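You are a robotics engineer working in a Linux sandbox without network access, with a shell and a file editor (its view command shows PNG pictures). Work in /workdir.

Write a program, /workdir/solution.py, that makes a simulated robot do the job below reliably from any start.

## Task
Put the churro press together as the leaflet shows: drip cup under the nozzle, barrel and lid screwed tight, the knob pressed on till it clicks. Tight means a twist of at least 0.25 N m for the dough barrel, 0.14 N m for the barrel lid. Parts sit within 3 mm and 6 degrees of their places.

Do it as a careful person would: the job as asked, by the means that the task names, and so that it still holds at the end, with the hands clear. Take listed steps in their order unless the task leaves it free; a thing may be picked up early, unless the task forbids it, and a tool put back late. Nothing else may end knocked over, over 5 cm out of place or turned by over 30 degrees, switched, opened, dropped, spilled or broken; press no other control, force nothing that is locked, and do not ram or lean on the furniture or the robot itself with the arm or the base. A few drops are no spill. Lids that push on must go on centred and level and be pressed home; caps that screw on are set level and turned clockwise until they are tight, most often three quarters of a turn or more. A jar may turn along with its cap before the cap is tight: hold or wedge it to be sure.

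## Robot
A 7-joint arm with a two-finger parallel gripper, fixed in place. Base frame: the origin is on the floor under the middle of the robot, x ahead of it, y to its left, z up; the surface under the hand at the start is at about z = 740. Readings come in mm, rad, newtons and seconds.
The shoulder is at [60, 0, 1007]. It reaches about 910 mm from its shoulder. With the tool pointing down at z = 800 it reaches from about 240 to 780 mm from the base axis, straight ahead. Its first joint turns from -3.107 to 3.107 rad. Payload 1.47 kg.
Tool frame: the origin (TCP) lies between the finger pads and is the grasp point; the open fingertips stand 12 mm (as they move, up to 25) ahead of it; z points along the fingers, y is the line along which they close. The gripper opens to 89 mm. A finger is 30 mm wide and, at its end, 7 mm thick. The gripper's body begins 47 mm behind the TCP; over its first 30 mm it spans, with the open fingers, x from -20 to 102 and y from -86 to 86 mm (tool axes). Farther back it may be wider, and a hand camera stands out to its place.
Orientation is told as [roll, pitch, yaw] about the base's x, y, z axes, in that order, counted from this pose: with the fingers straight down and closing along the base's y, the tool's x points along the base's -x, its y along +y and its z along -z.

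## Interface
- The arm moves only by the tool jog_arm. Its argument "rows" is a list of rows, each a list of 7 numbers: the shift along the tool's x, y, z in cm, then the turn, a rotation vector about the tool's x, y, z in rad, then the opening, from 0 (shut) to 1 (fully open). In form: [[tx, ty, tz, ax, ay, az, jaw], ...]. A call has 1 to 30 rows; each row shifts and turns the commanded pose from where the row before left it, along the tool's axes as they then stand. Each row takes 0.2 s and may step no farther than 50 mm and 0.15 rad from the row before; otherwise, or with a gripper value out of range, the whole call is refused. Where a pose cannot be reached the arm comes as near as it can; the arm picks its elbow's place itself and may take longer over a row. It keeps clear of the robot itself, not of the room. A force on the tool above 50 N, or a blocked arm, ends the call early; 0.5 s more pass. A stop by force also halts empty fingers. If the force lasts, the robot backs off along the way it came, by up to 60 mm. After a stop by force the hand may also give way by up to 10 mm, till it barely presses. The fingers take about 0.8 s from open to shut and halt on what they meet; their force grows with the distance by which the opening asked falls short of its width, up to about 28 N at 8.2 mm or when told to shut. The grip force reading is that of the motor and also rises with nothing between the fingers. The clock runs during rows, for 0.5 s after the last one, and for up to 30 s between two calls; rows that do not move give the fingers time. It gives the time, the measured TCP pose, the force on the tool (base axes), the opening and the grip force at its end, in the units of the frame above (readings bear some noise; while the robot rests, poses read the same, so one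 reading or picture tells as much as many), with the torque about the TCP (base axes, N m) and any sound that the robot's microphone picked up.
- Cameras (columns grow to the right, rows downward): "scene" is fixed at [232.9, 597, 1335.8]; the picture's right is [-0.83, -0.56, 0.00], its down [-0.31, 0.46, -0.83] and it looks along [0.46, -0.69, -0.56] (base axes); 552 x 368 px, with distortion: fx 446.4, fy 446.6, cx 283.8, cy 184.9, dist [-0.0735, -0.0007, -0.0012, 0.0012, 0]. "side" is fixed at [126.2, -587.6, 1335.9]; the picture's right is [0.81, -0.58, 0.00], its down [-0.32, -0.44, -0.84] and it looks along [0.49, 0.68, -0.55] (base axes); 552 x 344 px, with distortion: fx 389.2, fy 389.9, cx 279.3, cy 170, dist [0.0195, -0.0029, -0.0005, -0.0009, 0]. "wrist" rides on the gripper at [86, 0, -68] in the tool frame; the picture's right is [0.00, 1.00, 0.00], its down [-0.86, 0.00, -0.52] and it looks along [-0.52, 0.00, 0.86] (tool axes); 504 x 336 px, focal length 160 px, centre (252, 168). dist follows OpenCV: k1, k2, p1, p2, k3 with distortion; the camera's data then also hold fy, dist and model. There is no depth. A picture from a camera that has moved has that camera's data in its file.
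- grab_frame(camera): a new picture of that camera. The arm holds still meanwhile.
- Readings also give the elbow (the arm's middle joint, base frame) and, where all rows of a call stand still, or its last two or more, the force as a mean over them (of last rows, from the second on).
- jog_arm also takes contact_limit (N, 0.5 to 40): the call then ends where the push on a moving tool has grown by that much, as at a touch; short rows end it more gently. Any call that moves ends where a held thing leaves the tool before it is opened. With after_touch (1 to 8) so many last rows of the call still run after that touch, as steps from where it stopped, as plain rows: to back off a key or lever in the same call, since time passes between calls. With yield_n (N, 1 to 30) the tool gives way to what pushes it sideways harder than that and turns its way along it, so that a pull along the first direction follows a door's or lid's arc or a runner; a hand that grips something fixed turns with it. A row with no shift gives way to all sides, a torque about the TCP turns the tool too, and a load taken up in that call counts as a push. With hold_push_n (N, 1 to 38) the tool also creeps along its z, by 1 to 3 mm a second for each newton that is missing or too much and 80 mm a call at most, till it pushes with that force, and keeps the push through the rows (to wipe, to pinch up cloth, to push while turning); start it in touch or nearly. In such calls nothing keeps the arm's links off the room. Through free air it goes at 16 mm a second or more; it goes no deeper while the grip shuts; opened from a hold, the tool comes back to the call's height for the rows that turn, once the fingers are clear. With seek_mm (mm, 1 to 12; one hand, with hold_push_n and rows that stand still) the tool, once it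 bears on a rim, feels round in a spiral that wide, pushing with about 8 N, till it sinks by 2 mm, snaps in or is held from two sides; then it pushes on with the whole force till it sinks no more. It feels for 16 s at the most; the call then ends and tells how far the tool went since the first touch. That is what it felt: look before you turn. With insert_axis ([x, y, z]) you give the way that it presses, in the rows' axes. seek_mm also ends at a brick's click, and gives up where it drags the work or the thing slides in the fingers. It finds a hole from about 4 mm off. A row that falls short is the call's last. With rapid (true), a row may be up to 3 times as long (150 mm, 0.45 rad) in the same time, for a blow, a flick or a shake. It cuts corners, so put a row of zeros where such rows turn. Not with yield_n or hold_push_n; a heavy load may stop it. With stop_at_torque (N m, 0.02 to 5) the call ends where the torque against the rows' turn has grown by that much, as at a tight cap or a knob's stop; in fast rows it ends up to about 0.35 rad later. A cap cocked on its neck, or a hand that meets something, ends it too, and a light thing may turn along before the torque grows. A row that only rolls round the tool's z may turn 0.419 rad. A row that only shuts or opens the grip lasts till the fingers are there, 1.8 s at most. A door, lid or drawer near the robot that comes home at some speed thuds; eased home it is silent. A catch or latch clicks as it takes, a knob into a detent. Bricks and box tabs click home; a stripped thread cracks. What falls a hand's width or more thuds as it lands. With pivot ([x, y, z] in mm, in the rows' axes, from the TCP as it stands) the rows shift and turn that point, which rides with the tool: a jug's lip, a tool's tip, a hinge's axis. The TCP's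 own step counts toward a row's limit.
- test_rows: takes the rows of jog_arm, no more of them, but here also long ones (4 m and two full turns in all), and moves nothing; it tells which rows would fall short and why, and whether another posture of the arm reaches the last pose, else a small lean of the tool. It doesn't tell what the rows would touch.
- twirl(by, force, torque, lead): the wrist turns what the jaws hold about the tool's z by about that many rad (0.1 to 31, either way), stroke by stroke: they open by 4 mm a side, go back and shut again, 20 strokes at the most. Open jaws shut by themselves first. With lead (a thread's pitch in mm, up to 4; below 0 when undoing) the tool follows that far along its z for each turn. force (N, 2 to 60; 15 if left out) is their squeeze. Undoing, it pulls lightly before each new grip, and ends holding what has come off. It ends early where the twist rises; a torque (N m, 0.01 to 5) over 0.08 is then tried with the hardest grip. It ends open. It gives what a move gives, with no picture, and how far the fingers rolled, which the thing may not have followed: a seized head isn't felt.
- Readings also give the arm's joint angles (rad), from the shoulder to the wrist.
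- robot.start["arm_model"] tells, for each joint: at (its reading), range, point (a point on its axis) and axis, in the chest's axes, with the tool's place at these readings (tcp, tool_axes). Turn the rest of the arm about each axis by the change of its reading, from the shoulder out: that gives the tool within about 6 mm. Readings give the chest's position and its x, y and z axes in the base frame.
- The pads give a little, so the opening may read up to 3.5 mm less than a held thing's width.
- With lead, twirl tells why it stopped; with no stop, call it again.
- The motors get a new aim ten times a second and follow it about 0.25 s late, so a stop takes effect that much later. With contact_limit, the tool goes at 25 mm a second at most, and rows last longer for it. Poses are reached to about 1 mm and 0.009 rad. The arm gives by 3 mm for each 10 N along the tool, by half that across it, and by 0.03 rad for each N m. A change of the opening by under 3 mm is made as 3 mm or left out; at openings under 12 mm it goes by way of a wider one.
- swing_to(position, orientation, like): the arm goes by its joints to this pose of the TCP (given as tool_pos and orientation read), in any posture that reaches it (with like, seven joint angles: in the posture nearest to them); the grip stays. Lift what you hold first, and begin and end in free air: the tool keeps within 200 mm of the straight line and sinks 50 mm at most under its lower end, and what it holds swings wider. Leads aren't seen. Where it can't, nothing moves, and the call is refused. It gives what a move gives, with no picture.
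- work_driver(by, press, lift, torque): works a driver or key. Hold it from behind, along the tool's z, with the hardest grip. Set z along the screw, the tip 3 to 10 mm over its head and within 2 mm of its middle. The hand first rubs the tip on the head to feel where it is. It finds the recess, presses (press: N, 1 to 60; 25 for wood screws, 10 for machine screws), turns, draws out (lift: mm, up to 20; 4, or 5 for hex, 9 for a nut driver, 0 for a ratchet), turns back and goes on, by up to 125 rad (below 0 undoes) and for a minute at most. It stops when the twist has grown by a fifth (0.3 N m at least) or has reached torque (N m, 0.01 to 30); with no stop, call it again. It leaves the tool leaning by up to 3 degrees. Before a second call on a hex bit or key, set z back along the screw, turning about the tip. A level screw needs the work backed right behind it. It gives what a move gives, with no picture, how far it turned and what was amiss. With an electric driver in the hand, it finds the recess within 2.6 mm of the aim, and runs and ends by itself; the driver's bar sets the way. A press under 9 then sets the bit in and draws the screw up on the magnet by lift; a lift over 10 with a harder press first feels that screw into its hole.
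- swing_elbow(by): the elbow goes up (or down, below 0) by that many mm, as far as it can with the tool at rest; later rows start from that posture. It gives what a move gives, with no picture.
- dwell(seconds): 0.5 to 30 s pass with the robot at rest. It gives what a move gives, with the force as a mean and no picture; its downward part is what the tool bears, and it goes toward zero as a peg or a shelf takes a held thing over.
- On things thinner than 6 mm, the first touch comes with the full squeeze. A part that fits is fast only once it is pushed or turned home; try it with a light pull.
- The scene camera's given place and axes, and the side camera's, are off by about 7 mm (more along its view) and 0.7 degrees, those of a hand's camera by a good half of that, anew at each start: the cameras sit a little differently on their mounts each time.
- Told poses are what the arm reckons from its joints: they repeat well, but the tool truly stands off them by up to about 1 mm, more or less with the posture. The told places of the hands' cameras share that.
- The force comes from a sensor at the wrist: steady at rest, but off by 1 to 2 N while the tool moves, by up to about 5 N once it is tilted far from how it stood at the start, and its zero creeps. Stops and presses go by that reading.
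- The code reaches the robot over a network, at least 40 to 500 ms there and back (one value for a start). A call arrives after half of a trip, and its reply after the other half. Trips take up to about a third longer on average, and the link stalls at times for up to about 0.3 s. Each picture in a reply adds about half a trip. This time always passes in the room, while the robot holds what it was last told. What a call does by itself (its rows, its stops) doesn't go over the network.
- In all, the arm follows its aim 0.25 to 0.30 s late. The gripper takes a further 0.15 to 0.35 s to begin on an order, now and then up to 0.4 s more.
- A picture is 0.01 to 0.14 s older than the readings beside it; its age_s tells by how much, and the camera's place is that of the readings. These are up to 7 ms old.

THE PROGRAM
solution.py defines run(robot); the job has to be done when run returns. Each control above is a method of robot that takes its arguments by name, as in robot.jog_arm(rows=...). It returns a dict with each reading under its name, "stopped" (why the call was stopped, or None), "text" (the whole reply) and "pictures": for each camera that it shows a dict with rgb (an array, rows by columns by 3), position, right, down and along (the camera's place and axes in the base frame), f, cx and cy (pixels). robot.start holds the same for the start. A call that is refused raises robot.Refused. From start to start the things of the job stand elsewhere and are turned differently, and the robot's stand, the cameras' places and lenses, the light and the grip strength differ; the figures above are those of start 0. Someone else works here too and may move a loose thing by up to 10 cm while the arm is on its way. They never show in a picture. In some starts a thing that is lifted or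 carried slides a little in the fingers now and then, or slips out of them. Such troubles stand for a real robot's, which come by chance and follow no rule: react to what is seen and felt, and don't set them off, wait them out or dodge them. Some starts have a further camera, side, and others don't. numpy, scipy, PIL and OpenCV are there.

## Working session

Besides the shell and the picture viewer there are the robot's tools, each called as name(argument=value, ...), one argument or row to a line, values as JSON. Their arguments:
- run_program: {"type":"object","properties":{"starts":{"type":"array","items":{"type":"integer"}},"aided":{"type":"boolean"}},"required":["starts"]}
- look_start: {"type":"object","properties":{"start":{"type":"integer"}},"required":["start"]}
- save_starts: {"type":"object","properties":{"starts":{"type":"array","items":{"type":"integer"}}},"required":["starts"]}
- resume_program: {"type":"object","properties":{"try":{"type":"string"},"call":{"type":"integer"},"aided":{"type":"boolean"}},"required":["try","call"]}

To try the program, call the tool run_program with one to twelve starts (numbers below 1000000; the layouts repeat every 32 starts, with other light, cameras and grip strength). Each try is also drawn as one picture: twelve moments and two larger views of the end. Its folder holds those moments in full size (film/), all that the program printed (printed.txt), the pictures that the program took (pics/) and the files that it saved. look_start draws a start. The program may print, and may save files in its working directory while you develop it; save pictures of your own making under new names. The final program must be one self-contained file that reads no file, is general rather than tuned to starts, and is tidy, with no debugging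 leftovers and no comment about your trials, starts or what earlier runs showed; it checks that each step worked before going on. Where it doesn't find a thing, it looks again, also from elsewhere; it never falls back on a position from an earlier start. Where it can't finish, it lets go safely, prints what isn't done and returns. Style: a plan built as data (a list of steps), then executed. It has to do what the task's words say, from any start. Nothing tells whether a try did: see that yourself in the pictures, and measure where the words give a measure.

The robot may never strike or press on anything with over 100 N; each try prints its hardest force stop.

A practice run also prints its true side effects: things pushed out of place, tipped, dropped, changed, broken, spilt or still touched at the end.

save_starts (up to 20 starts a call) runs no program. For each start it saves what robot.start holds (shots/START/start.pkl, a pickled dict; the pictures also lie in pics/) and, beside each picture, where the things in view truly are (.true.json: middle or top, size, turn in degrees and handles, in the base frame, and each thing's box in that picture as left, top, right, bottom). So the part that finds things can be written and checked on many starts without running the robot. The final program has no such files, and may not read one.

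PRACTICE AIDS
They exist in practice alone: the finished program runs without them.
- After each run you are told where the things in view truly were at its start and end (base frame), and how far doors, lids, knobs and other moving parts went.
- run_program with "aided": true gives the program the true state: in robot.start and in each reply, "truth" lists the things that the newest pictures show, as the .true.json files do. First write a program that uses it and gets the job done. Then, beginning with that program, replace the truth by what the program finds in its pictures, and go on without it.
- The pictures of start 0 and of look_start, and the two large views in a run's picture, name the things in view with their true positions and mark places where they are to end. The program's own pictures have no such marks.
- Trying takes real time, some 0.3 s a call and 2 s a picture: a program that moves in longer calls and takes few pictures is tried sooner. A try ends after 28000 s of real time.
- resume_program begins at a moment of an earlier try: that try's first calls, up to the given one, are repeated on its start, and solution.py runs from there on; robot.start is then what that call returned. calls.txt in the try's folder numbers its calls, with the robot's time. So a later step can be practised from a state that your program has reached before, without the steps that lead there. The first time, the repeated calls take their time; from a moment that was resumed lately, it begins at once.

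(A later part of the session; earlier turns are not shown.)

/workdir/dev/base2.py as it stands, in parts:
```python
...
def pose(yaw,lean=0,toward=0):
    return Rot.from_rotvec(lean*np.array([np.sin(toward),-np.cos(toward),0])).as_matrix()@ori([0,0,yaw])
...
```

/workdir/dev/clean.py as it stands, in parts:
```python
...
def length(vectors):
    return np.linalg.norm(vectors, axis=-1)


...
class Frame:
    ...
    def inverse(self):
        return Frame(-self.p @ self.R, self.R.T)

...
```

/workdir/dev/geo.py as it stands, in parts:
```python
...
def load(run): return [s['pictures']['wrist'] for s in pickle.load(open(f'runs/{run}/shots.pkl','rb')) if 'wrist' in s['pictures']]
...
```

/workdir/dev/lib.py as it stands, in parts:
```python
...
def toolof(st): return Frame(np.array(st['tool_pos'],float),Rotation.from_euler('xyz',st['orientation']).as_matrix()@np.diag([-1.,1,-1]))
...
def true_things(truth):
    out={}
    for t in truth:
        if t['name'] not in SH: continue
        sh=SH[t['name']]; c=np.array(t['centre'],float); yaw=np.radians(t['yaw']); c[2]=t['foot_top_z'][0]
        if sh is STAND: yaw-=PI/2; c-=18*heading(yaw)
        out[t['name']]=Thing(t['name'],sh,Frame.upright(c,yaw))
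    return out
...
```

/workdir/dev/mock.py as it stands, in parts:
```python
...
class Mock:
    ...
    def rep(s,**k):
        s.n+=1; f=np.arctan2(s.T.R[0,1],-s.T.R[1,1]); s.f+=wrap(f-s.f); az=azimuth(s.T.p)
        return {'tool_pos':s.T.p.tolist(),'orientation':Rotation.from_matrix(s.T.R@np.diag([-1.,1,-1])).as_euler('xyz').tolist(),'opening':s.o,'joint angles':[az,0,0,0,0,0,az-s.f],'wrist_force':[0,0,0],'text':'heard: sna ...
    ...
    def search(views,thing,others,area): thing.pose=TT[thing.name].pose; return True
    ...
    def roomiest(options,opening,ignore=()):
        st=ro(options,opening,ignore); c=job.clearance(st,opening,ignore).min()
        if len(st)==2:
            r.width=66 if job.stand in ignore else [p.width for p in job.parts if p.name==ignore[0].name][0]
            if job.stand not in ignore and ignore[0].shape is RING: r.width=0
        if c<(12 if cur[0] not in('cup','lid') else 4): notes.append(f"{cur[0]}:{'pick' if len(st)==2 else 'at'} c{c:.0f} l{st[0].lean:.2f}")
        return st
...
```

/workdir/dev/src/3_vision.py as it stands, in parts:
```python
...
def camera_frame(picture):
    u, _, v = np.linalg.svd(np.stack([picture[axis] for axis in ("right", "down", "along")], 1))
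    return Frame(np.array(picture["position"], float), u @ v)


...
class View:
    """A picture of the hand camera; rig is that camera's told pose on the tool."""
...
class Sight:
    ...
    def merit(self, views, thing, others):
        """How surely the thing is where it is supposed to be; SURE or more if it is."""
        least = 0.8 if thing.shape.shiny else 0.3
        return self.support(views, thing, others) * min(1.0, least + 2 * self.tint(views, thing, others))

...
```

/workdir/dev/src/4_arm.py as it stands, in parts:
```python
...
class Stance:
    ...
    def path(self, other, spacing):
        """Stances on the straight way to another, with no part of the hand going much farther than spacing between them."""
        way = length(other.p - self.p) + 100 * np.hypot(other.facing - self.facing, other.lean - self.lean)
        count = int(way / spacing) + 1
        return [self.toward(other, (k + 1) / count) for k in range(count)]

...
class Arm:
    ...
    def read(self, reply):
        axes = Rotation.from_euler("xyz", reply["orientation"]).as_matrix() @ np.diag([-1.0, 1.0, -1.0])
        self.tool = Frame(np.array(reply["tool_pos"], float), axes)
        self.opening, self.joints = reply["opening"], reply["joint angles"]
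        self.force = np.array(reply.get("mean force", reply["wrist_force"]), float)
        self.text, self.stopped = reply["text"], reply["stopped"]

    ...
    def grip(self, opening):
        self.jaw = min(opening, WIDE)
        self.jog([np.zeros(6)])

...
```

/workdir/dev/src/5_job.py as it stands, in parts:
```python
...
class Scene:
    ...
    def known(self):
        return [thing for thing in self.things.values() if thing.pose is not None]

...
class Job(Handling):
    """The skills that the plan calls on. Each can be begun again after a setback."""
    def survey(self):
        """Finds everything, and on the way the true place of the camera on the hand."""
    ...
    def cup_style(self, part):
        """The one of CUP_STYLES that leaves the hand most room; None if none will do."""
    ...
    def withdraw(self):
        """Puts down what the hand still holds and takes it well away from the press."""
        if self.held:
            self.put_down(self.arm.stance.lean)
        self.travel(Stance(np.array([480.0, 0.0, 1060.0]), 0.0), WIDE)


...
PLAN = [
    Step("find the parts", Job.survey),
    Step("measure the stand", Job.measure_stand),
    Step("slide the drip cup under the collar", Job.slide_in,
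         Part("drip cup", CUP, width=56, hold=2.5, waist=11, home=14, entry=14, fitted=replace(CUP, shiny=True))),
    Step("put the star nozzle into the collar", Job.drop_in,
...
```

```bash
cd /workdir && sed -n 421,831p dev/src/5_job.py
```

```text
    def survey(self):
        """Finds everything, and on the way the true place of the camera on the hand."""
        self.arm.unwind(Stance(np.array([520.0, 0.0, 1020.0]), 0.0))
        views = self.overview()
        self.sight.find_mount(views)
        foot = self.sight.guesses(views, LEAFLET_FOOT, TABLE, ((650, -300), (950, 300)), 1)[0]
        self.leaflet = Thing("leaflet", LEAFLET, foot @ Frame(np.zeros(3), turn((0, LEAFLET_LEAN, 0))))
        self.find([self.stand, *sorted(self.loose(), key=lambda thing: -thing.shape.solids[0].skin().max())], views)
        if self.stand.pose is None:
            raise Setback("the stand is not found")
        self.sight.fit(views, {thing: RESTING for thing in self.known()}, mount=MOUNT_DOUBT)

    def measure_stand(self):
        """Measures the stand from three sides, which also places the camera more exactly."""
        if self.measured:
            return
        top, views = np.r_[self.stand.pose.p[:2], top_of(self.press())], []
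        for facing in azimuth(top) + np.array([-1.5, 0, 1.5]):
            options = [[Stance(top + lift * UP + 25 * heading(facing), facing).drawn_in()] for lift in (52, 75, 100, 180)]
            self.travel(self.roomiest(options, self.arm.opening)[0])
            views.append(self.look())
            self.track_press(views[-1:], close=True)
        self.track_press(views, close=True)
        if len(self.press()) == 1:
            self.sight.fit(views, {self.stand: ON_LEVEL}, self.known(), mount=MOUNT_DOUBT)
        self.measured = True

    # ---- lining up and checking

    def seat(self, part, height=None):
        """The place on the press's axis, as the part's guide shows it, at a height over the table."""
        return np.r_[self.things[part.guide].pose.p[:2], TABLE + (part.home if height is None else height)]

    def look_at_work(self):
        """Takes a picture and checks on the press in it, and on the thing in the fingers."""
        view = self.look()
        if not self.measure_grip(view):
            raise Setback(f"the {self.held.name} is not in the fingers as it should be")
        self.track_press([view])

    def present(self, part):
        """Fetches a part and lines it up just over its entry."""
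        if self.held is None:
            tips = self.seat(part, part.entry + part.hold + 12)
            self.pick(part, [lean for lean in LEANS if Stance.putting(
                (0, 0, fingertip(part.width)), tips + 15 * lean * UP, azimuth(tips), lean).reachable()])
        facings = azimuth(self.stand.pose.p) + np.arange(-2, 2.1, 0.5)
        if part.shape.period:
            facings = self.stand.pose.yaw + PI / 2 + PI * np.arange(-2, 2)
        hover = self.roomiest([[self.carrying(self.seat(part, part.entry + 7), facing)] for facing in facings],
                              self.arm.opening, self.press())[0]
        aside = 18 * UP - 22 * heading(hover.facing) + 30 * heading(hover.facing + PI / 2) * bool(part.shape.period)
        self.travel(hover.moved(aside).drawn_in())
        self.look_at_work()
        self.arm.move(self.carrying(self.seat(part, part.entry + 7), hover.facing), 10.0)
        self.line_up(part, part.entry + 3)

    def line_up(self, part, height):
        """Puts the held part upright on the press's axis, at a height."""
        self.measure_grip(self.look())
        facing = self.arm.stance.facing
        if part.shape.period:
            facing += wrap(self.stand.pose.yaw + PI / 2 - self.held.pose.yaw, PI)
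        self.arm.settle(self.carrying(self.seat(part, height), facing), self.grip.p, 0.6)

    def lower(self, part, height):
        """Lowers the held part till it rests on something; True if that is at about the given height."""
        for level, pace in ((part.entry - 6, 1.2), (height + 5, 4.0), (height - 3, 1.2)):
            level = max(level, height - 3)
            if self.underside() > level + 0.5 and self.arm.feel((level - self.underside()) * UP, pace):
                break
        if self.underside() > height + 2:
            self.measure_grip(self.look())
        return self.underside() < height + 2

    def insert(self, part, height):
        """Lowers the held part to a height, feeling for the way in where it catches."""
        for spiral in (3, 5, 7):
            if self.lower(part, height):
                return
            self.arm.press(8, seek_mm=spiral)
            if self.lower(part, height):
                return
            self.rise(4)
            self.line_up(part, self.underside())
        raise Setback(f"the {part.name} does not go in")

    def release(self, part, by):
        """Leaves the held part on the press."""
        self.placed = self.held
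        self.let_go(by)
        self.placed.shape = part.fitted or part.shape

    def rise_clear(self):
        """Goes up till the fingertips are over the press."""
        self.rise(max(5, top_of(self.press()) + 8 - self.arm.tool((0, 0, fingertip(self.arm.opening)))[2]))

    def overlook(self, part, side):
        """A view of a part's place in the press: from above, or for the cup from in front or behind."""
        top = np.r_[self.stand.pose.p[:2], top_of(self.press()) + 42]
        spots, facings = ((-35, 0), (-35, 30)), azimuth(top) + side + np.arange(-1, 1.1, 0.5)
        if part.shape is CUP:
            spots, facings = ((78 - 20 * abs(side), -45 + 25 * abs(side)), (40, 0)), self.stand.pose.yaw + PI * np.arange(-2, 3)
        options = [[Stance(top + lift * UP + ahead * heading(facing), facing).drawn_in()]
                   for facing, (ahead, lift) in product(facings, spots)]
        self.travel(self.roomiest(options, WIDE, facing=side)[0], WIDE)
        view = self.look()
        self.track_press([view], close=part.shape is not CUP and not side)
        return view

    def inspect(self, part):
        """Looks for a part on the press, from further sides unless it is seen in its place; True if it is there."""
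        thing, views = self.things[part.name], []
        yaw = thing.pose.yaw if thing.pose and not part.shape.period else self.stand.pose.yaw + PI / 2
        freedom, shifts = np.diag([2, 2, 3, 3, 3, 3]), [up * UP for up in np.arange(0, part.entry - part.home + 6, 6)]
        if part.shape is CUP:
            freedom, shifts = ON_LEVEL, [way * self.stand.pose.R[:, 0] for way in range(0, 70, 8)]
        thing.shape, self.placed = part.fitted or part.shape, thing
        for side in (0, 1.2, -1.2):
            thing.pose = Frame.upright(self.seat(part), yaw)
            views.append(self.overlook(part, side))
            thing.pose = Frame.upright(self.seat(part), yaw)
            seen = self.sight.confirm(views, thing, self.known(), freedom, shifts if side else shifts[:1])
            if seen and self.sits(part, part.home):
                thing.pose = Frame.upright(np.r_[thing.pose.p[:2], TABLE + part.home], thing.pose.yaw)
                return True
        if not seen:
            thing.shape, thing.pose, self.placed = part.shape, None, None
        return False

    def sits(self, part, height):
        """Whether the part was last seen straight on the press's axis, at a height."""
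        pose = self.things[part.name].pose
        miss = pose.p - self.seat(part, height)
        askew = abs(wrap(pose.yaw - self.stand.pose.yaw - PI / 2, PI)) if part.shape.period else 0
        return length(miss[:2]) < 2.4 and abs(miss[2]) < 2.8 and max(pose.tilt, askew) < 0.08

    def check(self, part):
        if not self.inspect(part):
            raise Setback(f"the {part.name} is not in its place")
        self.mounted, self.placed = self.mounted + [self.placed], None

    def take_off(self, part):
        """Treats a part that sits amiss on the press as a loose one, to be picked up again."""
        self.things[part.name].shape, self.placed = part.shape, None

    def recover(self, part):
        """After a setback: gets the hand clear and finds out where the stand and the part are now."""
        thing = self.things[part.name] if part else None
        dropped = self.held and not self.still_held(part)
        if dropped:
            self.held = None
        if not self.held:
            self.arm.grip(self.arm.opening + 14)
        self.rise(30)
        if self.stand.pose is None:
            return
        near = dropped and length((thing.pose.p - self.stand.pose.p)[:2]) < 130
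        if dropped:
            thing.pose = None
        self.measure_stand()
        if near or self.placed:
            self.inspect(part)
        if part and self.held and self.held.pose.tilt > 0.5:
            self.put_down(self.arm.stance.lean)

    # ---- the cup

    def cup_way(self, part, side, leans):
        """Stances to set the cup down on the plate, then to push it in; side 1 has the camera toward the collar."""
        stand = self.stand.pose
        facing = azimuth(stand.p) + wrap(stand.yaw + PI * (side > 0) - azimuth(stand.p))
        tips = stand((60, 0, part.home + part.hold + 15 * leans[0]))
        way = [Stance.putting((0, 0, fingertip(part.width)), tips, facing, leans[0])]
        for away, lean in zip((95, 58, 25.5), leans[1:]):
            way.append(Stance.putting((15 * side, 0, fingertip(20)), stand((away, 0, part.home + 12)), facing, lean))
        return way

    def cup_style(self, part):
        """The one of CUP_STYLES that leaves the hand most room; None if none will do."""
        cup, rated = self.things[part.name], []
        for style in CUP_STYLES:
            way = self.cup_way(part, *style)
            if all(stance.reachable() for stance in way):
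                tight = min(*self.clearance(way[:1], part.width + 12, [cup]), *self.clearance(way[1:], 20, [cup]))
                room = self.clearance(way, part.width + 12, [self.stand, cup]).min()
                if tight > 2.5 and room > 7:
                    rated.append((tight + min(room, 20), style))
        return max(rated, default=(0, None))[1]

    def workable(self, part):
        """Whether the arm gets at the top of the press and at the cup's way in."""
        top = self.stand.pose.p + 295 * UP
        return Stance(top, azimuth(top)).reachable() and self.cup_style(part) is not None

    def shortest_slide(self, part):
        """The least shift of the stand, clear of other things, after which it is workable."""
        stand, origin = self.stand, self.stand.pose
        obstacles = [thing for thing in self.obstacles() if thing is not stand]
        skin = origin(STAND.skin())
        gap = min(8, *(thing.distance(skin).min() for thing in obstacles)) - 1
        try:
            for way, angle in product(np.arange(15, 200, 5), (0, 0.4, -0.4, 0.8, -0.8, 1.3, -1.3)):
                shift = -way * heading(azimuth(origin.p) + angle)
                swept = skin + np.linspace(0, 1, 6)[:, None, None] * shift
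                stand.pose = Frame(origin.p + shift * (1 - 6 / way), origin.R)
                if min(thing.distance(swept).min() for thing in obstacles) >= gap and self.workable(part):
                    return shift
            raise Setback("there is no place for the stand within reach")
        finally:
            stand.pose = origin

    def make_room(self, part):
        """Slides the stand by its collar, as little as will do, if the arm can't do the work where it stands."""
        if self.workable(part):
            return
        if self.held:
            self.put_down(self.arm.stance.lean)
        shift, origin = self.shortest_slide(part), self.stand.pose
        grasps = [Stance(origin(88 * UP), origin.yaw + PI / 2 + PI * turns) for turns in range(-2, 2)]
        grasp, hover = self.roomiest([[grasp, grasp.moved(35 * UP)] for grasp in grasps], WIDE, [self.stand])
        self.travel(hover, WIDE)
        self.track_press([self.look()])
        self.measured = False
        if self.arm.feel(grasp.p - self.arm.tool.p, 4.0, 5.0):
            raise Setback("the fingers met something over the collar")
        self.arm.grip(0)
        if abs(self.arm.opening - 2 * STAND.solids[1].radius) > 3:
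            raise Setback("the fingers did not close on the collar")
        self.arm.move(self.arm.stance.moved(shift + 1.5 * UP), 3.0)
        self.arm.grip(WIDE)
        self.shift_press(Frame(origin.p + shift, origin.R))
        self.rise(45)
        self.measure_stand()
        if not self.workable(part):
            raise Setback("the stand is still out of reach")

    def slide_in(self, part):
        """Sets the cup down on the stand's plate and pushes it between the rails."""
        self.make_room(part)
        cup, way = self.things[part.name], self.cup_way(part, *self.cup_style(part))
        if self.placed and abs(self.stand.pose.local(cup.pose.p)[1]) < 6:
            self.arm.grip(20)
            self.travel(way[1])
        else:
            self.take_off(part)
            if not self.held:
                self.pick(part, [way[0].lean])
            for height in (STAND.height + 10, part.home + 22):
                self.travel(self.carrying(self.stand.pose((74, 0, height)), way[0].facing))
                self.look_at_work()
            self.arm.move(self.carrying(self.stand.pose((60, 0, part.home + 5)), way[0].facing), 8.0)
            self.arm.feel(-5.5 * UP, 1.2)
            self.release(part, 12)
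            self.arm.move(way[1], 8.0)
            self.arm.grip(20)
        try:
            self.arm.move(way[2], 5.0)
            self.arm.move(way[2].toward(way[3], 0.7), 4.0)
            self.arm.settle(way[3].moved(7 * self.stand.pose.R[:, 0]), (0, 0, fingertip(20)))
            self.arm.feel(-11 * self.stand.pose.R[:, 0], 1.0, 3.0)
        finally:
            self.arm.move(way[2], 10.0)
        self.check(part)

    # ---- the parts on the press's axis

    def drop_in(self, part):
        """Lets a flat part go in the mouth of the collar, with the fingertips just over the rim."""
        if not self.placed:
            self.present(part)
            tips = self.arm.tool((0, 0, fingertip(self.arm.opening)))[2] - 15 * abs(self.arm.stance.lean)
            self.arm.feel((COLLAR_TOP + 0.7 - tips) * UP, 1.2)
            self.release(part, part.width + 9 - self.arm.opening)
            self.rise(20)
        elif not self.sits(part, part.home):
            self.coax(part)
        self.check(part)

    def coax(self, part):
        """Nudges a flat part that hangs on the collar's rim into the mouth, then taps it down."""
        axis, off = self.seat(part, 0), (self.placed.pose.p - self.seat(part)) * (1, 1, 0)
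        facing = azimuth(axis) + wrap(np.arctan2(off[1], off[0]) + PI / 2 - azimuth(axis), PI)
        over = Stance.putting((0, 0, fingertip(18)), axis + (STAND.height + 30) * UP, facing)
        self.arm.grip(18)
        if length(off) > 3:
            outward = off / length(off)
            self.travel(over.moved((length(off) + 50) * outward))
            self.arm.feel(-29 * UP, 2.0)
            self.arm.feel(-(length(off) + 9) * outward, 1.5)
            self.rise(29)
        for quarter in (0, -np.sign(facing - azimuth(axis)) * PI / 2):
            self.travel(replace(over, facing=facing + quarter))
            self.arm.feel((part.home + part.shape.height - STAND.height - 30) * UP, 2.0, 3.0)
            self.arm.move(replace(over, facing=facing + quarter), 10.0)

    def lower_in(self, part):
        """Lowers a part all the way to its place and lets go."""
        if not (self.placed and self.sits(part, part.home)):
            self.take_off(part)
            self.present(part)
            self.insert(part, part.home)
            self.release(part, 18)
            self.rise_clear()
        self.check(part)

    def screw_on(self, part):
        """Sets a part level on its thread and turns it till it is tight."""
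        if not (self.placed and any(self.sits(part, part.home + up) for up in np.linspace(0, THREAD_DEPTH, 3))):
            self.take_off(part)
            self.present(part)
            self.insert(part, part.home + THREAD_DEPTH)
            self.release(part, 12)
            tips = self.seat(part, self.placed.pose.p[2] - TABLE + max(part.hold, 8))
            level = Stance.putting((0, 0, fingertip(part.width)), tips, self.arm.stance.facing)
        else:
            tips = self.seat(part, self.placed.pose.p[2] - TABLE + max(part.hold, 8))
            level = Stance.putting((0, 0, fingertip(part.width)), tips, azimuth(tips))
            self.travel(level.moved(55 * UP).drawn_in(), part.width + 14)
        self.arm.move(level, 5.0)
        self.arm.settle(level)
        tight = self.arm.tighten(part.torque, THREAD_PITCH)
        self.rise_clear()
        if not tight:
            raise Setback(f"the {part.name} did not come tight")
        self.check(part)

    def snap_on(self, part):
        """Sets the knob on the rod and presses it with the shut fingers till it clicks."""
        if not (self.placed and self.sits(part, part.home + 1)):
            self.take_off(part)
            self.present(part)
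            self.insert(part, part.home + 2)
            self.release(part, 16)
            self.rise_clear()
        self.arm.grip(0)
        top = self.seat(part, part.home + 2 + part.shape.height)
        stance = Stance.putting((0, 0, fingertip(0)), top + 6 * UP, azimuth(top))
        self.travel(stance)
        self.arm.settle(stance)
        if not self.arm.feel(-13 * UP, 1.2):
            raise Setback(f"the {part.name} is not on the rod")
        self.clicked = self.clicked or self.arm.press_till_click(48)
        self.arm.move(stance.moved(6 * UP), 6.0)
        if not self.clicked:
            raise Setback(f"the {part.name} did not click")
        self.check(part)

    def withdraw(self):
        """Puts down what the hand still holds and takes it well away from the press."""
        if self.held:
            self.put_down(self.arm.stance.lean)
        self.travel(Stance(np.array([480.0, 0.0, 1060.0]), 0.0), WIDE)


# ------------------------------------------------------------------ the plan

@dataclass(frozen=True)
class Step:
    what: str
    skill: object
    part: Part = None


TRIES = 6
PLAN = [
    Step("find the parts", Job.survey),
    Step("measure the stand", Job.measure_stand),
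    Step("slide the drip cup under the collar", Job.slide_in,
         Part("drip cup", CUP, width=56, hold=2.5, waist=11, home=14, entry=14, fitted=replace(CUP, shiny=True))),
    Step("put the star nozzle into the collar", Job.drop_in,
         Part("star nozzle", NOZZLE, width=49, hold=8, waist=15, home=60, entry=94)),
    Step("lay the sealing ring on the nozzle", Job.drop_in,
         Part("sealing ring", RING, width=49, hold=-0.7, waist=3, home=78, entry=94, squeeze=37.5, fitted=SUNK_RING)),
    Step("screw the dough barrel tight", Job.screw_on,
         Part("dough barrel", BARREL, width=49, hold=78, waist=55, home=84, entry=94, torque=0.35)),
    Step("put the plunger into the barrel", Job.lower_in,
         Part("plunger", PLUNGER, width=10, hold=118, waist=62, home=84, entry=194, guide="dough barrel", fitted=ROD)),
    Step("screw the barrel lid tight", Job.screw_on,
         Part("barrel lid", LID, width=58, hold=2.5, waist=9.5, home=183.5, entry=250, guide="dough barrel", torque=0.2)),
    Step("put the cross handle on the rod", Job.lower_in,
         Part("cross handle", HANDLE, width=22, hold=2.5, waist=9, home=224, entry=250, guide="barrel lid")),
    Step("press the top knob on till it clicks", Job.snap_on,
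         Part("top knob", KNOB, width=26, hold=3, waist=15, home=242, entry=250, guide="cross handle")),
]


def carry_out(job, step, troubles):
    """Does a step, sorting things out and beginning it again after a setback; True once it has worked."""
    for attempt in range(TRIES):
        try:
            if attempt:
                job.recover(step.part)
            step.skill(job, *[step.part] * bool(step.part))
            return True
        except troubles as trouble:
            print(f"While trying to {step.what}: {trouble}")
    return False


def run(robot):
    job, troubles = Job(robot, [step.part for step in PLAN if step.part]), (Setback, robot.Refused)
    for number, step in enumerate(PLAN):
        if not carry_out(job, step, troubles):
            print("Not done: " + "; ".join(left.what for left in PLAN[number:]))
            break
    try:
        job.withdraw()
    except troubles as trouble:
        print(f"While taking the hand away: {trouble}")
```

```bash
cd /workdir && cat dev/mock.py; echo ------; cat dev/harness.py; echo -----; cat dev/lib.py; echo ----; cat dev/sm.sh dev/lg.sh dev/build.sh dev/exp.sh dev/sub.py
```

```text
# kinematic stand-in: checks the planning on all layouts, with true poses in place of vision
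exec(open('/workdir/dev/lib.py').read())
def layout(s):
    T={}
    for f in glob.glob(f'/workdir/shots/{s}/pics/*.true.json'):
        for t in json.load(open(f))['things']: T[t['name']]=t
    return T
def complete(s):
    T=layout(s)
    for n,t in layout(s+32).items(): T.setdefault(n,t)
    for tray,part,off in (('grey spares tray','cross handle',(-15,0,0)),('grey parts tray','dough barrel',(-60,-40,0))):
        t=T[part]; T.setdefault(tray,{'name':tray,'yaw':t['yaw'],'centre':Frame.upright(t['centre'],np.radians(t['yaw']+90))(off)})
    T.setdefault('churro press leaflet',{'name':'l','yaw':-90,'centre':[900,(T['grey spares tray']['centre'][1]+T['grey parts tray']['centre'][1])/2+30,873]})
    return T
class Mock:
    Refused=RuntimeError
    def __init__(s,k):
        s.start=pickle.load(open(f'/workdir/shots/{k}/start.pkl','rb')); s.T=toolof(s.start); s.rig=s.T.inverse()@camera_frame(s.start['pictures']['wrist']); s.o=88.7; s.n=0; s.width=0; s.t=0; s.f=0; s.slack=99
    def rep(s,**k):
        s.n+=1; f=np.arctan2(s.T.R[0,1],-s.T.R[1,1]); s.f+=wrap(f-s.f); az=azimuth(s.T.p)
        return {'tool_pos':s.T.p.tolist(),'orientation':Rotation.from_matrix(s.T.R@np.diag([-1.,1,-1])).as_euler('xyz').tolist(),'opening':s.o,'joint angles':[az,0,0,0,0,0,az-s.f],'wrist_force':[0,0,0],'text':'heard: snap','heard':'snap','stopped':None,**k}
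    def swing_to(s,position,**k): s.T=Stance(np.array(position),0).frame; return s.rep()
    def jog_arm(s,rows,**k):
        for r in rows:
            assert length(np.array(r[:3]))<=5 and length(np.array(r[3:6]))<=.15 and 0<=r[6]<=1,r
            s.T=s.T@Frame(np.array(r[:3])*10,turn(np.array(r[3:6]))); s.o=max(r[6]*88.7,s.width); s.t+=.2; s.f+=wrap(np.arctan2(s.T.R[0,1],-s.T.R[1,1])-s.f)
        s.t+=.8; return s.rep()
    def twirl(s,**k): s.o=74; return s.rep(stopped='torque')
    def grab_frame(s,camera):
        c=s.T@s.rig; return {'pictures':{'wrist':{'rgb':np.zeros((336,504,3),'u1'),'position':c.p,'right':c.R[:,0],'down':c.R[:,1],'along':c.R[:,2],'f':160,'cx':252,'cy':168}}}
def mock_run(k,move=None,verbose=False,upto=99):
    T=complete(k); TT=true_things(T.values()); TT['stand']=TT.pop('press stand'); r=Mock(k); notes=[]
    if move: move(TT)
    job=Job(r,[s.part for s in PLAN if s.part]); S=job.sight
    def search(views,thing,others,area): thing.pose=TT[thing.name].pose; return True
    def guesses(views,shape,*a):
        if shape is TRAY: return [Frame.upright((*t['centre'][:2],740),np.radians(t['yaw']+90)) for n,t in T.items() if 'tray' in n]
        t=T['churro press leaflet']; y=np.radians(t['yaw']+90); return [Frame.upright(np.r_[t['centre'][:2],740]-98*heading(y),y)]
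    S.search=search; S.guesses=guesses; S.confirm=lambda *a,**k:True; S.fit=lambda *a,**k:None; S.find_mount=lambda v:None; S.merit=lambda *a:1
    ro=job.roomiest; cur=['']
    def roomiest(options,opening,ignore=()):
        st=ro(options,opening,ignore); c=job.clearance(st,opening,ignore).min()
        if len(st)==2:
            r.width=66 if job.stand in ignore else [p.width for p in job.parts if p.name==ignore[0].name][0]
            if job.stand not in ignore and ignore[0].shape is RING: r.width=0
        if c<(12 if cur[0] not in('cup','lid') else 4): notes.append(f"{cur[0]}:{'pick' if len(st)==2 else 'at'} c{c:.0f} l{st[0].lean:.2f}")
        return st
    job.roomiest=roomiest; lg=job.let_go
    def let_go(*a,**k): lg(*a,**k); r.width=0
    job.let_go=let_go
    for step in PLAN[:upto]:
        cur[0]=step.part.name.split()[-1] if step.part else step.what.split()[0]
        try:
            if step.skill is Job.slide_in: notes.append(f"slid{length(job.stand.pose.p-TT['stand'].pose.p):.0f} {(job.cup_style(step.part) or [0,[0]])[1][-1]}")
            step.skill(job,*[step.part]*bool(step.part))
        except Setback as e: notes.append(f'FAIL {step.what}: {e}'); break
    return job,r,list(dict.fromkeys(notes))
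if __name__=='__main__':
    for k in eval(sys.argv[1]):
        t0=time.time()
        try: job,r,notes=mock_run(k); print(k,f'n{r.n} t{r.t:.0f} cpu{time.time()-t0:.0f}',*notes,sep=' | ')
        except KeyError as e: print(k,'missing',e)
------


# ======================= development harness =======================
import pickle as _pk, time as _tm, traceback as _tb
np.set_printoptions(suppress=True,precision=1,linewidth=200)
_LOG=[]; _TR={}
def _brief(r):
    skip=('t:','tool_pos','orientation','wrist_force','moment','opening','finger_force','joint','elbow','chest','mean force','stopped')
    ex=[l for l in r['text'].split('\n') if not l.startswith(skip)]
    return f"t{r['t']} {r['tool_pos']} {r['orientation']} F{r.get('mean force',r['wrist_force'])} o{r['opening']} g{r['finger_force']} {r['stopped'] or ''} {ex or ''}"
class _Robot:
    def __init__(s,r): s.r=r; s.start=r.start; s.Refused=r.Refused; s.n=0; s.last=r.start; s.shots=[]
    def __getattr__(s,name):
        def call(**kw):
            r=getattr(s.r,name)(**kw); s.n+=1
            for t in r.get('truth',[]) or []: _TR[t['name']]=t
            if name=='grab_frame':
                s.shots.append({'pictures':r['pictures'],'truth':r.get('truth'),'state':s.last,'call':s.n}); _say(f'#{s.n} PIC {len(s.shots)-1}')
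            else:
                s.last=r; _say(f"#{s.n} {name[:4]}{len(kw.get('rows',[]))} {({k:v for k,v in kw.items() if k not in('rows','insert_axis')}) or ''} {_brief(r)}")
            return r
        return call
_F=open('log.txt','w')
def _say(*a): print(*a,file=_F,flush=True)
def _err(thing):
    t=_TR.get({'stand':'press stand','press':'press stand'}.get(thing.name,thing.name))
    if t is None or thing.pose is None: return ""
    if not hasattr(thing.shape.solids[0],"top"): thing=replace(thing,shape=RING)
    c=thing.pose((18,0,47) if thing.name in('stand','press') else (0,0,thing.shape.height/2))
    return f"err{c-np.array(t['centre'])} true{t['centre']} y{t['yaw']:.0f} tilt{t['tilt']}"
def _enc(sh):
    N={k:v for k,v in globals().items() if isinstance(v,Shape)}
    def so(x):
        if isinstance(x,Mapped): return (so(x.solid),x.matrix,x.shift)
        return next((k,i) for k,v in N.items() for i,y in enumerate(v.solids) if y is x)
    return next((k for k,v in N.items() if v is sh),None) or ('STAND' if len(sh.solids)>1 else 'RING',[so(x) for x in sh.solids],sh.shiny)
def _wrap_sight(name):
    f=getattr(Sight,name)
    def g(self,views,thing,others,*a,**k):
        before=thing.pose; m=[]; me=Sight.merit
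        def merit(s,v,t,o):
            x=me(s,v,t,o); m.append(f"{s.support(v,t,o):.2f}/{s.tint(v,t,o):.2f}"); return x
        Sight.merit=merit
        ok=f(self,views,thing,others,*a,**k); Sight.merit=me
        p=thing.pose
        _say(f"     {name} {thing.name} {'ok' if ok else 'FAILED'} {' '.join(m[:6])}",*([] if p is None else [p.p,f"y{np.degrees(p.yaw):.1f} tilt{np.degrees(p.tilt):.1f}",'' if before is None else f"d{p.p-before.p}",_err(thing)]))
        _LOG.append((name,len(_R[0].shots)-1,len(views),thing.name,ok,mvec(self.mount),{t.name:(t.pose.p,t.pose.R,_enc(t.shape)) for t in [*others,thing] if t.pose is not None},None if before is None else (before.p,before.R)))
        return ok
    setattr(Sight,name,g)
def mvec(m): return np.r_[m.p,Rotation.from_matrix(m.R).as_rotvec()*100]
_wrap_sight('confirm'); _wrap_sight('search')
def _wrap_job(name):
    f=getattr(Job,name)
    def g(self,*a,**k):
        _say(f"== {name} {getattr(a[0],'name','') if a else ''}"); return f(self,*a,**k)
    setattr(Job,name,g)
for _n in ('pick','present','insert','inspect','find','let_go','recover','turn_up','put_down','view_from_above','coax','measure_stand'):
    if hasattr(Job,_n): _wrap_job(_n)
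_si=Setback.__init__
def _sinit(s,*a): _say('!!!! SETBACK',*a); Exception.__init__(s,*a)
Setback.__init__=_sinit
_run=run; _R=[None]
def run(robot):
    r=_R[0]=_Robot(robot); t0=_tm.process_time()
    try: _run(r)
    except Exception: _say(_tb.format_exc()); print(_tb.format_exc()[-600:])
    finally:
        _pk.dump(r.shots,open('shots.pkl','wb')); _pk.dump(_LOG,open('fits.pkl','wb')); _pk.dump(robot.start,open('start.pkl','wb'))
        print('calls',r.n,'pics',len(r.shots),'cpu',round(_tm.process_time()-t0))
-----
import glob,pickle,time,json,sys,os
for f in sorted(glob.glob('/workdir/dev/src/[0-9]*.py')): exec(compile(open(f).read(),f,'exec'))
np.set_printoptions(suppress=True,precision=2,linewidth=170)
SH={'press stand':STAND,'drip cup':CUP,'star nozzle':NOZZLE,'sealing ring':RING,'plunger':PLUNGER,'cross handle':HANDLE,'dough barrel':BARREL,'barrel lid':LID,'top knob':KNOB}
def toolof(st): return Frame(np.array(st['tool_pos'],float),Rotation.from_euler('xyz',st['orientation']).as_matrix()@np.diag([-1.,1,-1]))
def views_of(run):
    S=[s for s in pickle.load(open(f'/workdir/runs/{run}/shots.pkl','rb')) if 'wrist' in s['pictures']]
    V=[]; st=pickle.load(open(f'/workdir/shots/{run.split("start")[1]}/start.pkl','rb')); rig=toolof(st).inverse()@camera_frame(st['pictures']['wrist'])
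    for s in S:
        v=View(s['pictures']['wrist'],rig,s['state']['opening']); v.raw=s['pictures']['wrist']['rgb']; v.truth=s.get('truth'); V.append(v)
    return V
def true_things(truth):
    out={}
    for t in truth:
        if t['name'] not in SH: continue
        sh=SH[t['name']]; c=np.array(t['centre'],float); yaw=np.radians(t['yaw']); c[2]=t['foot_top_z'][0]
        if sh is STAND: yaw-=PI/2; c-=18*heading(yaw)
        out[t['name']]=Thing(t['name'],sh,Frame.upright(c,yaw))
    return out
def overlay(sight,v,things,box=None,sc=3,others=None):
    im=cv2.resize(v.raw[...,::-1],None,fx=sc,fy=sc,interpolation=cv2.INTER_CUBIC)
    for t in things:
        pts,n,found,trust,off=sight.match(v,t,others or things,1.2)
        for q,w,o in zip((v.pixels(sight.camera(v),t.pose(pts))+.5)*sc-.5,trust,off):
            cv2.circle(im,(int(q[0]*16),int(q[1]*16)),16,(0,255,0) if w>.5 and abs(o)<.6 else (255,0,255),-1,cv2.LINE_AA,4)
    if box: im=im[int(box[1]*sc):int(box[3]*sc),int(box[0]*sc):int(box[2]*sc)]
    return im
def tile(ims,nc,path='/workdir/dev/a.png'):
    ims=list(ims)
    while len(ims)%nc: ims.append(ims[0]*0)
    cv2.imwrite(path,np.vstack([np.hstack(ims[i:i+nc]) for i in range(0,len(ims),nc)]))
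def mvec(m): return np.r_[m.p,Rotation.from_matrix(m.R).as_rotvec()*100]
STARTS=(0,1,2,3,5,6,7,9,14,17,20,21)
def sight_of(s):
    S=Sight(); S.mount=Frame.upright((0,0,0)).nudged(np.array(json.load(open('/workdir/dev/cal.json'))[str(s)])); return S
NAMES={**SH,'stand':STAND}
def dec(e):
    if isinstance(e,str): return globals()[e]
    def so(x): return Mapped(so(x[0]),x[1],x[2]) if len(x)==3 else globals()[x[0]].solids[x[1]]
    return replace(globals()[e[0]],solids=tuple(so(x) for x in e[1]),shiny=e[2])
def run_data(run):
    d=f'/workdir/runs/{run}/'; st=pickle.load(open(d+'start.pkl','rb')); rig=toolof(st).inverse()@camera_frame(st['pictures']['wrist'])
    V=[]
    for s in pickle.load(open(d+'shots.pkl','rb')):
        v=View(s['pictures']['wrist'],rig,s['state']['opening']); v.raw=s['pictures']['wrist']['rgb']; v.truth=s.get('truth'); v.call=s['call']; V.append(v)
    F=[]
    for kind,k,n,name,ok,m,poses,before in pickle.load(open(d+'fits.pkl','rb')):
        S=Sight(); S.mount=Frame.upright((0,0,0)).nudged(m); T={a:Thing(a,dec(b[2]) if len(b)>2 else NAMES[a],Frame(*b[:2])) for a,b in poses.items()}
        F.append(dict(kind=kind,k=k,views=V[k-n+1:k+1],name=name,ok=ok,S=S,T=T,before=before and Frame(*before)))
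    return V,F
def show_fit(f,box=(122,20,382,250),sc=2.5,refit=False):
    t=f['T'][f['name']]
    if refit: f['S'].fit(f['views'],{t:RESTING},f['T'].values(),reaches=(5,3.5,2.2,1.5,1.2))
    im=overlay(f['S'],f['views'][-1],[t],box,sc,list(f['T'].values())); cv2.putText(im,f"{f['k']} {f['name']}",(3,14),0,.5,(255,0,255),1); return im
----
#!/bin/bash
# sm.sh PREFIX : setbacks and weak confirms per run
for d in /workdir/runs/$1*; do echo "-- $(basename $d)"; grep -h "SETBACK\|Traceback\|Error\|seek_mm\|thud\|crack" $d/log.txt | cut -c1-${2:-130}; done
#!/bin/bash
# lg.sh RUN 'from' 'to' [width]
cut -c1-${4:-170} /workdir/runs/$1/log.txt | sed -n "/$2/,/$3/p" | grep -v "^#[0-9]* PIC" | awk '/jog/{if($0~/stopped|limit|hold_push/)print;next}{print}' | sed 's/the force on the tool changed.*/TOUCH/; s/contact_limit/cl/'
#!/bin/bash
cd /workdir; cat dev/src/[0-9]*.py > dev/clean.py
if [ "$1" = final ]; then cp dev/clean.py solution.py; else cat dev/clean.py dev/harness.py > solution.py; fi
python -c "import ast;ast.parse(open('solution.py').read())" && python -m pyflakes dev/clean.py 2>/dev/null; wc -l solution.py
#!/bin/bash
# usage: dev/exp.sh file.py  -> clean + file (defines run) + harness
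cd /workdir; cat dev/src/[0-9]*.py $1 dev/harness.py > solution.py
def sub(f,a,b):
    f='/workdir/dev/src/'+{'g':'1_geometry','s':'2_shapes','v':'3_vision','a':'4_arm','j':'5_job'}[f]+'.py'
    s=open(f).read(); assert s.count(a)==1,(f,s.count(a),a); open(f,'w').write(s.replace(a,b))
```

```bash
cd /workdir && python - <<'E'
s=open('dev/mock.py').read()
s=s.replace("def search(views,thing,others,area): thing.pose=TT[thing.name].pose; return True","def search(views,thing,others,area,fallen=False): thing.pose=TT[thing.name].pose; return True")
s=s.replace("S.merit=lambda *a:1","S.merit=lambda *a:1; S.support=lambda *a:1")
s=s.replace("def roomiest(options,opening,ignore=()):\n        st=ro(options,opening,ignore);","def roomiest(options,opening,ignore=(),facing=0.0):\n        st=ro(options,opening,ignore,facing);")
s=s.replace("[p.width for p in job.parts if p.name==ignore[0].name][0]","[p.part.width for p in PLAN if p.part and p.part.name==ignore[0].name][0]")
s=s.replace("            if step.skill is Job.slide_in: notes.append(f\"slid{length(job.stand.pose.p-TT['stand'].pose.p):.0f} {(job.cup_style(step.part) or [0,[0]])[1][-1]}\")\n            step.skill(job,*[step.part]*bool(step.part))\n","            r.touch=step.skill is Job.snap_on\n            step.skill(job,*[step.part]*bool(step.part))\n            if step.skill is Job.slide_in: notes.append(f\"slid{length(job.stand.pose.p-TT['stand'].pose.p):.0f} {(job.cup_style(step.part) or [0,[0]])[1][-1]}\")\n")
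s=s.replace("        s.t+=.8; return s.rep()\n","        s.t+=.8\n        if getattr(s,'touch',0) and 'contact_limit' in k and s.o<1: return s.rep(stopped='as much as was asked')\n        return s.rep()\n")
s=s.replace("    job.let_go=let_go\n","    job.let_go=let_go\n    gr=job.arm.grip\n    def grip(o):\n        if o>0 and r.width==66: r.width=0\n        gr(o)\n    job.arm.grip=grip\n")
s=s.replace("    return job,r,list","    else:\n        if upto==99: job.withdraw()\n    return job,r,list")
open('dev/mock.py','w').write(s)
E
(python dev/mock.py 'range(0,16)' > dev/m1.txt 2>&1 &  python dev/mock.py 'range(16,32)' > dev/m2.txt 2>&1; wait); cat dev/m1.txt dev/m2.txt | cut -c1-250
```

```text
0 | n161 t271 cpu12 | slid0 0.3 | lid:pick c4 l0.00
1 | n161 t270 cpu11 | slid0 0.3 | lid:pick c4 l0.00
2 | n161 t271 cpu13 | slid0 0.3 | lid:pick c2 l0.00
3 | n161 t276 cpu13 | slid0 0.3 | lid:pick c4 l0.00
4 | n161 t271 cpu14 | slid0 0.3 | lid:pick c3 l0.00
5 | n161 t275 cpu14 | slid0 0.3 | lid:pick c2 l0.00
6 | n160 t271 cpu12 | cup:pick c4 l0.00 | slid0 -0.27 | lid:pick c4 l0.00
7 | n164 t285 cpu10 | cup:pick c2 l0.00 | slid0 -0.27 | lid:pick c2 l0.00
8 | n161 t272 cpu11 | slid0 0.3 | lid:pick c3 l0.00
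9 | n170 t296 cpu14 | cup:pick c3 l0.00 | slid30 -0.22 | lid:pick c4 l0.00
10 | n161 t271 cpu11 | slid0 0.3 | lid:pick c4 l0.00
11 | n163 t276 cpu13 | slid0 0.3 | lid:pick c4 l0.00
12 | n161 t270 cpu14 | slid0 0.3 | lid:pick c4 l0.00
13 | n161 t269 cpu12 | slid0 0.3 | lid:pick c4 l0.00
14 | n163 t278 cpu15 | slid0 0.3 | lid:pick c4 l0.00
15 | n161 t271 cpu16 | slid0 0.3 | lid:pick c2 l0.00
16 | n161 t271 cpu13 | slid0 0.3 | lid:pick c4 l0.00
17 | n161 t266 cpu13 | slid0 0.3 | lid:pick c4 l0.00
18 | n162 t275 cpu12 | cup:pick c2 l0.00 | slid0 -0.27 | lid:pick c2 l0.00
19 | n161 t270 cpu12 | slid0 0.3 | lid:pick c4 l0.00
20 | n161 t271 cpu14 | slid0 0.3 | lid:pick c3 l0.00
21 | n170 t295 cpu13 | cup:pick c2 l0.00 | slid35 -0.22 | lid:pick c2 l0.00
22 | n164 t277 cpu11 | slid0 0.3 | lid:pick c4 l0.00
23 | n170 t294 cpu14 | cup:pick c2 l0.00 | slid30 -0.22 | lid:pick c4 l0.00
24 | n161 t270 cpu12 | slid0 0.3 | lid:pick c4 l0.00
25 | n161 t276 cpu12 | slid0 0.3 | lid:pick c4 l0.00
26 | n161 t276 cpu13 | slid0 0.3 | lid:pick c2 l0.00
27 | n161 t274 cpu12 | slid0 0.3 | lid:pick c4 l0.00
28 | n161 t272 cpu12 | slid0 0.3 | lid:pick c3 l0.00
29 | n170 t293 cpu15 | slid15 0.3 | lid:pick c3 l0.00
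30 | n161 t271 cpu15 | slid0 0.3 | lid:pick c4 l0.00
31 | n161 t275 cpu13 | slid0 0.3 | lid:pick c3 l0.00
```

```bash
cd /workdir && ls dev runs | head -120 | tr '\n' ' '; cat > dev/surv.py <<'E'
exec(open('/workdir/dev/lib.py').read())
# replays the survey on the first three pictures of saved runs
for run in sys.argv[1:]:
    d=f'/workdir/runs/{run}/'
    st=pickle.load(open(d+'start.pkl','rb')) if os.path.exists(d+'start.pkl') else pickle.load(open(f'/workdir/shots/{run.split("start")[1]}/start.pkl','rb'))
    rig=toolof(st).inverse()@camera_frame(st['pictures']['wrist'])
    sh=[s for s in pickle.load(open(d+'shots.pkl','rb')) if 'wrist' in s['pictures']][:3]
    V=[View(s['pictures']['wrist'],rig,s['state']['opening']) for s in sh]
    TT={}
    for s in sh: TT.update(true_things(s['truth'] or []))
    TT['stand']=TT.get('press stand')
    class R: start=st
    job=Job(R,[s.part for s in PLAN if s.part]); t0=time.time()
    n=[0]
    def ov(x=570.0):
        n[0]+=1
        return V
    job.overview=ov; job.arm.unwind=lambda g:None
    try: job.survey()
    except Setback as e: print(run,e)
    out=[]
    for k,t in job.things.items():
        if t.pose is None: out.append(k[-6:]+':NONE')
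        elif TT.get(k): out.append(f"{k[-4:]}:{length((t.pose.p-TT[k].pose.p)[:2]):.1f}/{job.sight.merit(V,t,job.known()):.2f}"+(f'T{t.pose.tilt:.1f}' if t.pose.tilt>.05 else ''))
    print(run,f'n{n[0]} {time.time()-t0:.0f}s',*out)
E
ls runs | grep -E '^02[5-8]' | tr '\n' ' '
```

```text
dev: a.png b.png base.py base2.py build.sh c.png cal.json clean.py col.py e1.py exp.sh g1.py geo.py harness.py lay.py leaf.png lg.sh lib.py m0.txt m1.txt m2.txt m_scene.png m_side.png m_wrist.png mock.py mont.py sh.py slides.py sm.sh src src_028 sub.py t.py t1.py t2.py t3.py  runs: 003_start0 004_start0 005_start0 006_start0 007_start0 008_start0 009_start0 009_start1 009_start14 009_start17 009_start2 009_start20 009_start21 009_start3 009_start5 009_start6 009_start7 009_start9 010_start1 011_start1 012_start1 013_start1 014_start1 015_start1 016_start1 017_start1 018_start1 019_start1 020_start1 021_start1 022_start1 023_start1 024_start1 025_start1 026_start1 026_start3 027_start0 027_start2 027_start3 027_start5 027_start6 027_start9 028_start14 028_start17 028_start18 028_start20 028_start21 028_start23 028_start29 028_start7 025_start1 026_start1 026_start3 027_start0 027_start2 027_start3 027_start5 027_start6 027_start9 028_start14 028_start17 028_start18 028_start20 028_start21 028_start23 028_start29 028_start7 
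```

```bash
cd /workdir && export OMP_NUM_THREADS=1 OPENBLAS_NUM_THREADS=1; (python dev/surv.py 026_start1 026_start3 027_start0 027_start2 027_start3 027_start5 027_start6 027_start9 > dev/m1.txt 2>&1 &  python dev/surv.py 028_start14 028_start17 028_start18 028_start20 028_start21 028_start23 028_start29 028_start7 > dev/m2.txt 2>&1; wait); cat dev/m1.txt dev/m2.txt | cut -c1-250
```

```text
026_start1 n1 14s  cup:1.3/0.54 zzle:1.0/0.74 ring:0.7/0.71 rrel:1.5/0.66 nger:1.1/0.64  lid:1.1/0.69 ndle:1.3/0.69 knob:0.9/0.66 tand:1.0/0.57
026_start3 n1 12s  cup:1.2/0.76 zzle:1.5/0.72 ring:1.5/0.73 rrel:1.1/0.74 nger:1.5/0.68  lid:1.0/0.72 ndle:0.5/0.76 knob:1.0/0.84 tand:0.5/0.64
027_start0 n1 12s  cup:0.6/0.73 zzle:0.7/0.82 ring:0.6/0.76 rrel:0.2/0.68 nger:0.5/0.71  lid:0.7/0.79 ndle:0.5/0.75 knob:1.2/0.84 tand:0.4/0.69
027_start2 n1 12s  cup:0.9/0.75 zzle:2.1/0.76 ring:2.0/0.71 rrel:2.0/0.71 nger:1.1/0.70  lid:1.1/0.66 ndle:1.1/0.67 knob:0.7/0.72 tand:1.5/0.65
027_start3 n1 10s  cup:0.4/0.84 zzle:0.3/0.82 ring:0.4/0.78 rrel:0.3/0.75 nger:0.6/0.70  lid:1.0/0.76 ndle:1.0/0.83 knob:2.0/0.93 tand:0.5/0.66
027_start5 n1 11s  cup:0.5/0.75 zzle:0.5/0.77 ring:0.6/0.77 rrel:0.5/0.76 nger:1.1/0.71  lid:0.1/0.75 ndle:0.5/0.77 knob:0.3/0.82 tand:0.9/0.66
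027_start6 n1 10s  cup:1.3/0.80 zzle:0.4/0.80 ring:0.9/0.73 rrel:0.5/0.69 nger:0.2/0.67  lid:1.2/0.78 ndle:2.0/0.79 knob:1.3/0.85 tand:1.6/0.64
027_start9 n1 12s  cup:0.6/0.64 zzle:1.0/0.72 ring:1.4/0.75 rrel:1.3/0.73 nger:1.3/0.70  lid:1.3/0.69 ndle:0.8/0.74 knob:1.6/0.84 tand:1.0/0.60
028_start14 n1 15s  cup:0.2/0.82 zzle:0.5/0.79 ring:0.6/0.69 rrel:0.4/0.65 nger:0.3/0.64  lid:0.4/0.77 ndle:0.8/0.71 knob:0.4/0.75 tand:1.6/0.62
028_start17 n1 11s  cup:0.6/0.82 zzle:1.1/0.75 ring:0.9/0.78 rrel:1.0/0.69 nger:0.8/0.68  lid:0.6/0.81 ndle:0.7/0.81 knob:1.2/0.88 tand:1.2/0.70
028_start18 n1 10s  cup:1.4/0.62 zzle:2.1/0.80 ring:1.8/0.75 rrel:3.1/0.64 nger:1.6/0.67  lid:1.0/0.74 ndle:1.5/0.75 knob:1.4/0.84 tand:1.5/0.61
028_start20 n1 12s  cup:0.8/0.51 zzle:2.7/0.60 ring:1.9/0.67 rrel:1.6/0.65 nger:1.7/0.65  lid:1.3/0.66 ndle:0.5/0.72 knob:0.8/0.68 tand:1.3/0.57
028_start21 n1 11s  cup:1.0/0.69 zzle:1.9/0.75 ring:1.9/0.73 rrel:2.5/0.66 nger:1.3/0.68  lid:1.0/0.75 ndle:0.8/0.76 knob:0.9/0.82 tand:0.9/0.64
028_start23 n1 12s  cup:1.2/0.82 zzle:1.5/0.79 ring:1.6/0.72 rrel:1.6/0.71 nger:1.7/0.65  lid:1.1/0.77 ndle:1.0/0.81 knob:1.0/0.84 tand:1.4/0.68
028_start29 n1 12s  cup:2.2/0.58 zzle:2.1/0.77 ring:1.6/0.62 rrel:2.2/0.69 nger:2.2/0.64  lid:3.4/0.65 ndle:2.8/0.77 knob:3.2/0.67 tand:2.5/0.60
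028_start7 n1 10s  cup:0.7/0.68 zzle:0.9/0.81 ring:1.6/0.74 rrel:1.2/0.71 nger:1.0/0.70  lid:1.0/0.76 ndle:0.5/0.75 knob:0.9/0.83 tand:1.2/0.66
```

```bash
cd /workdir && dev/build.sh
```

```text
1670 solution.py
```

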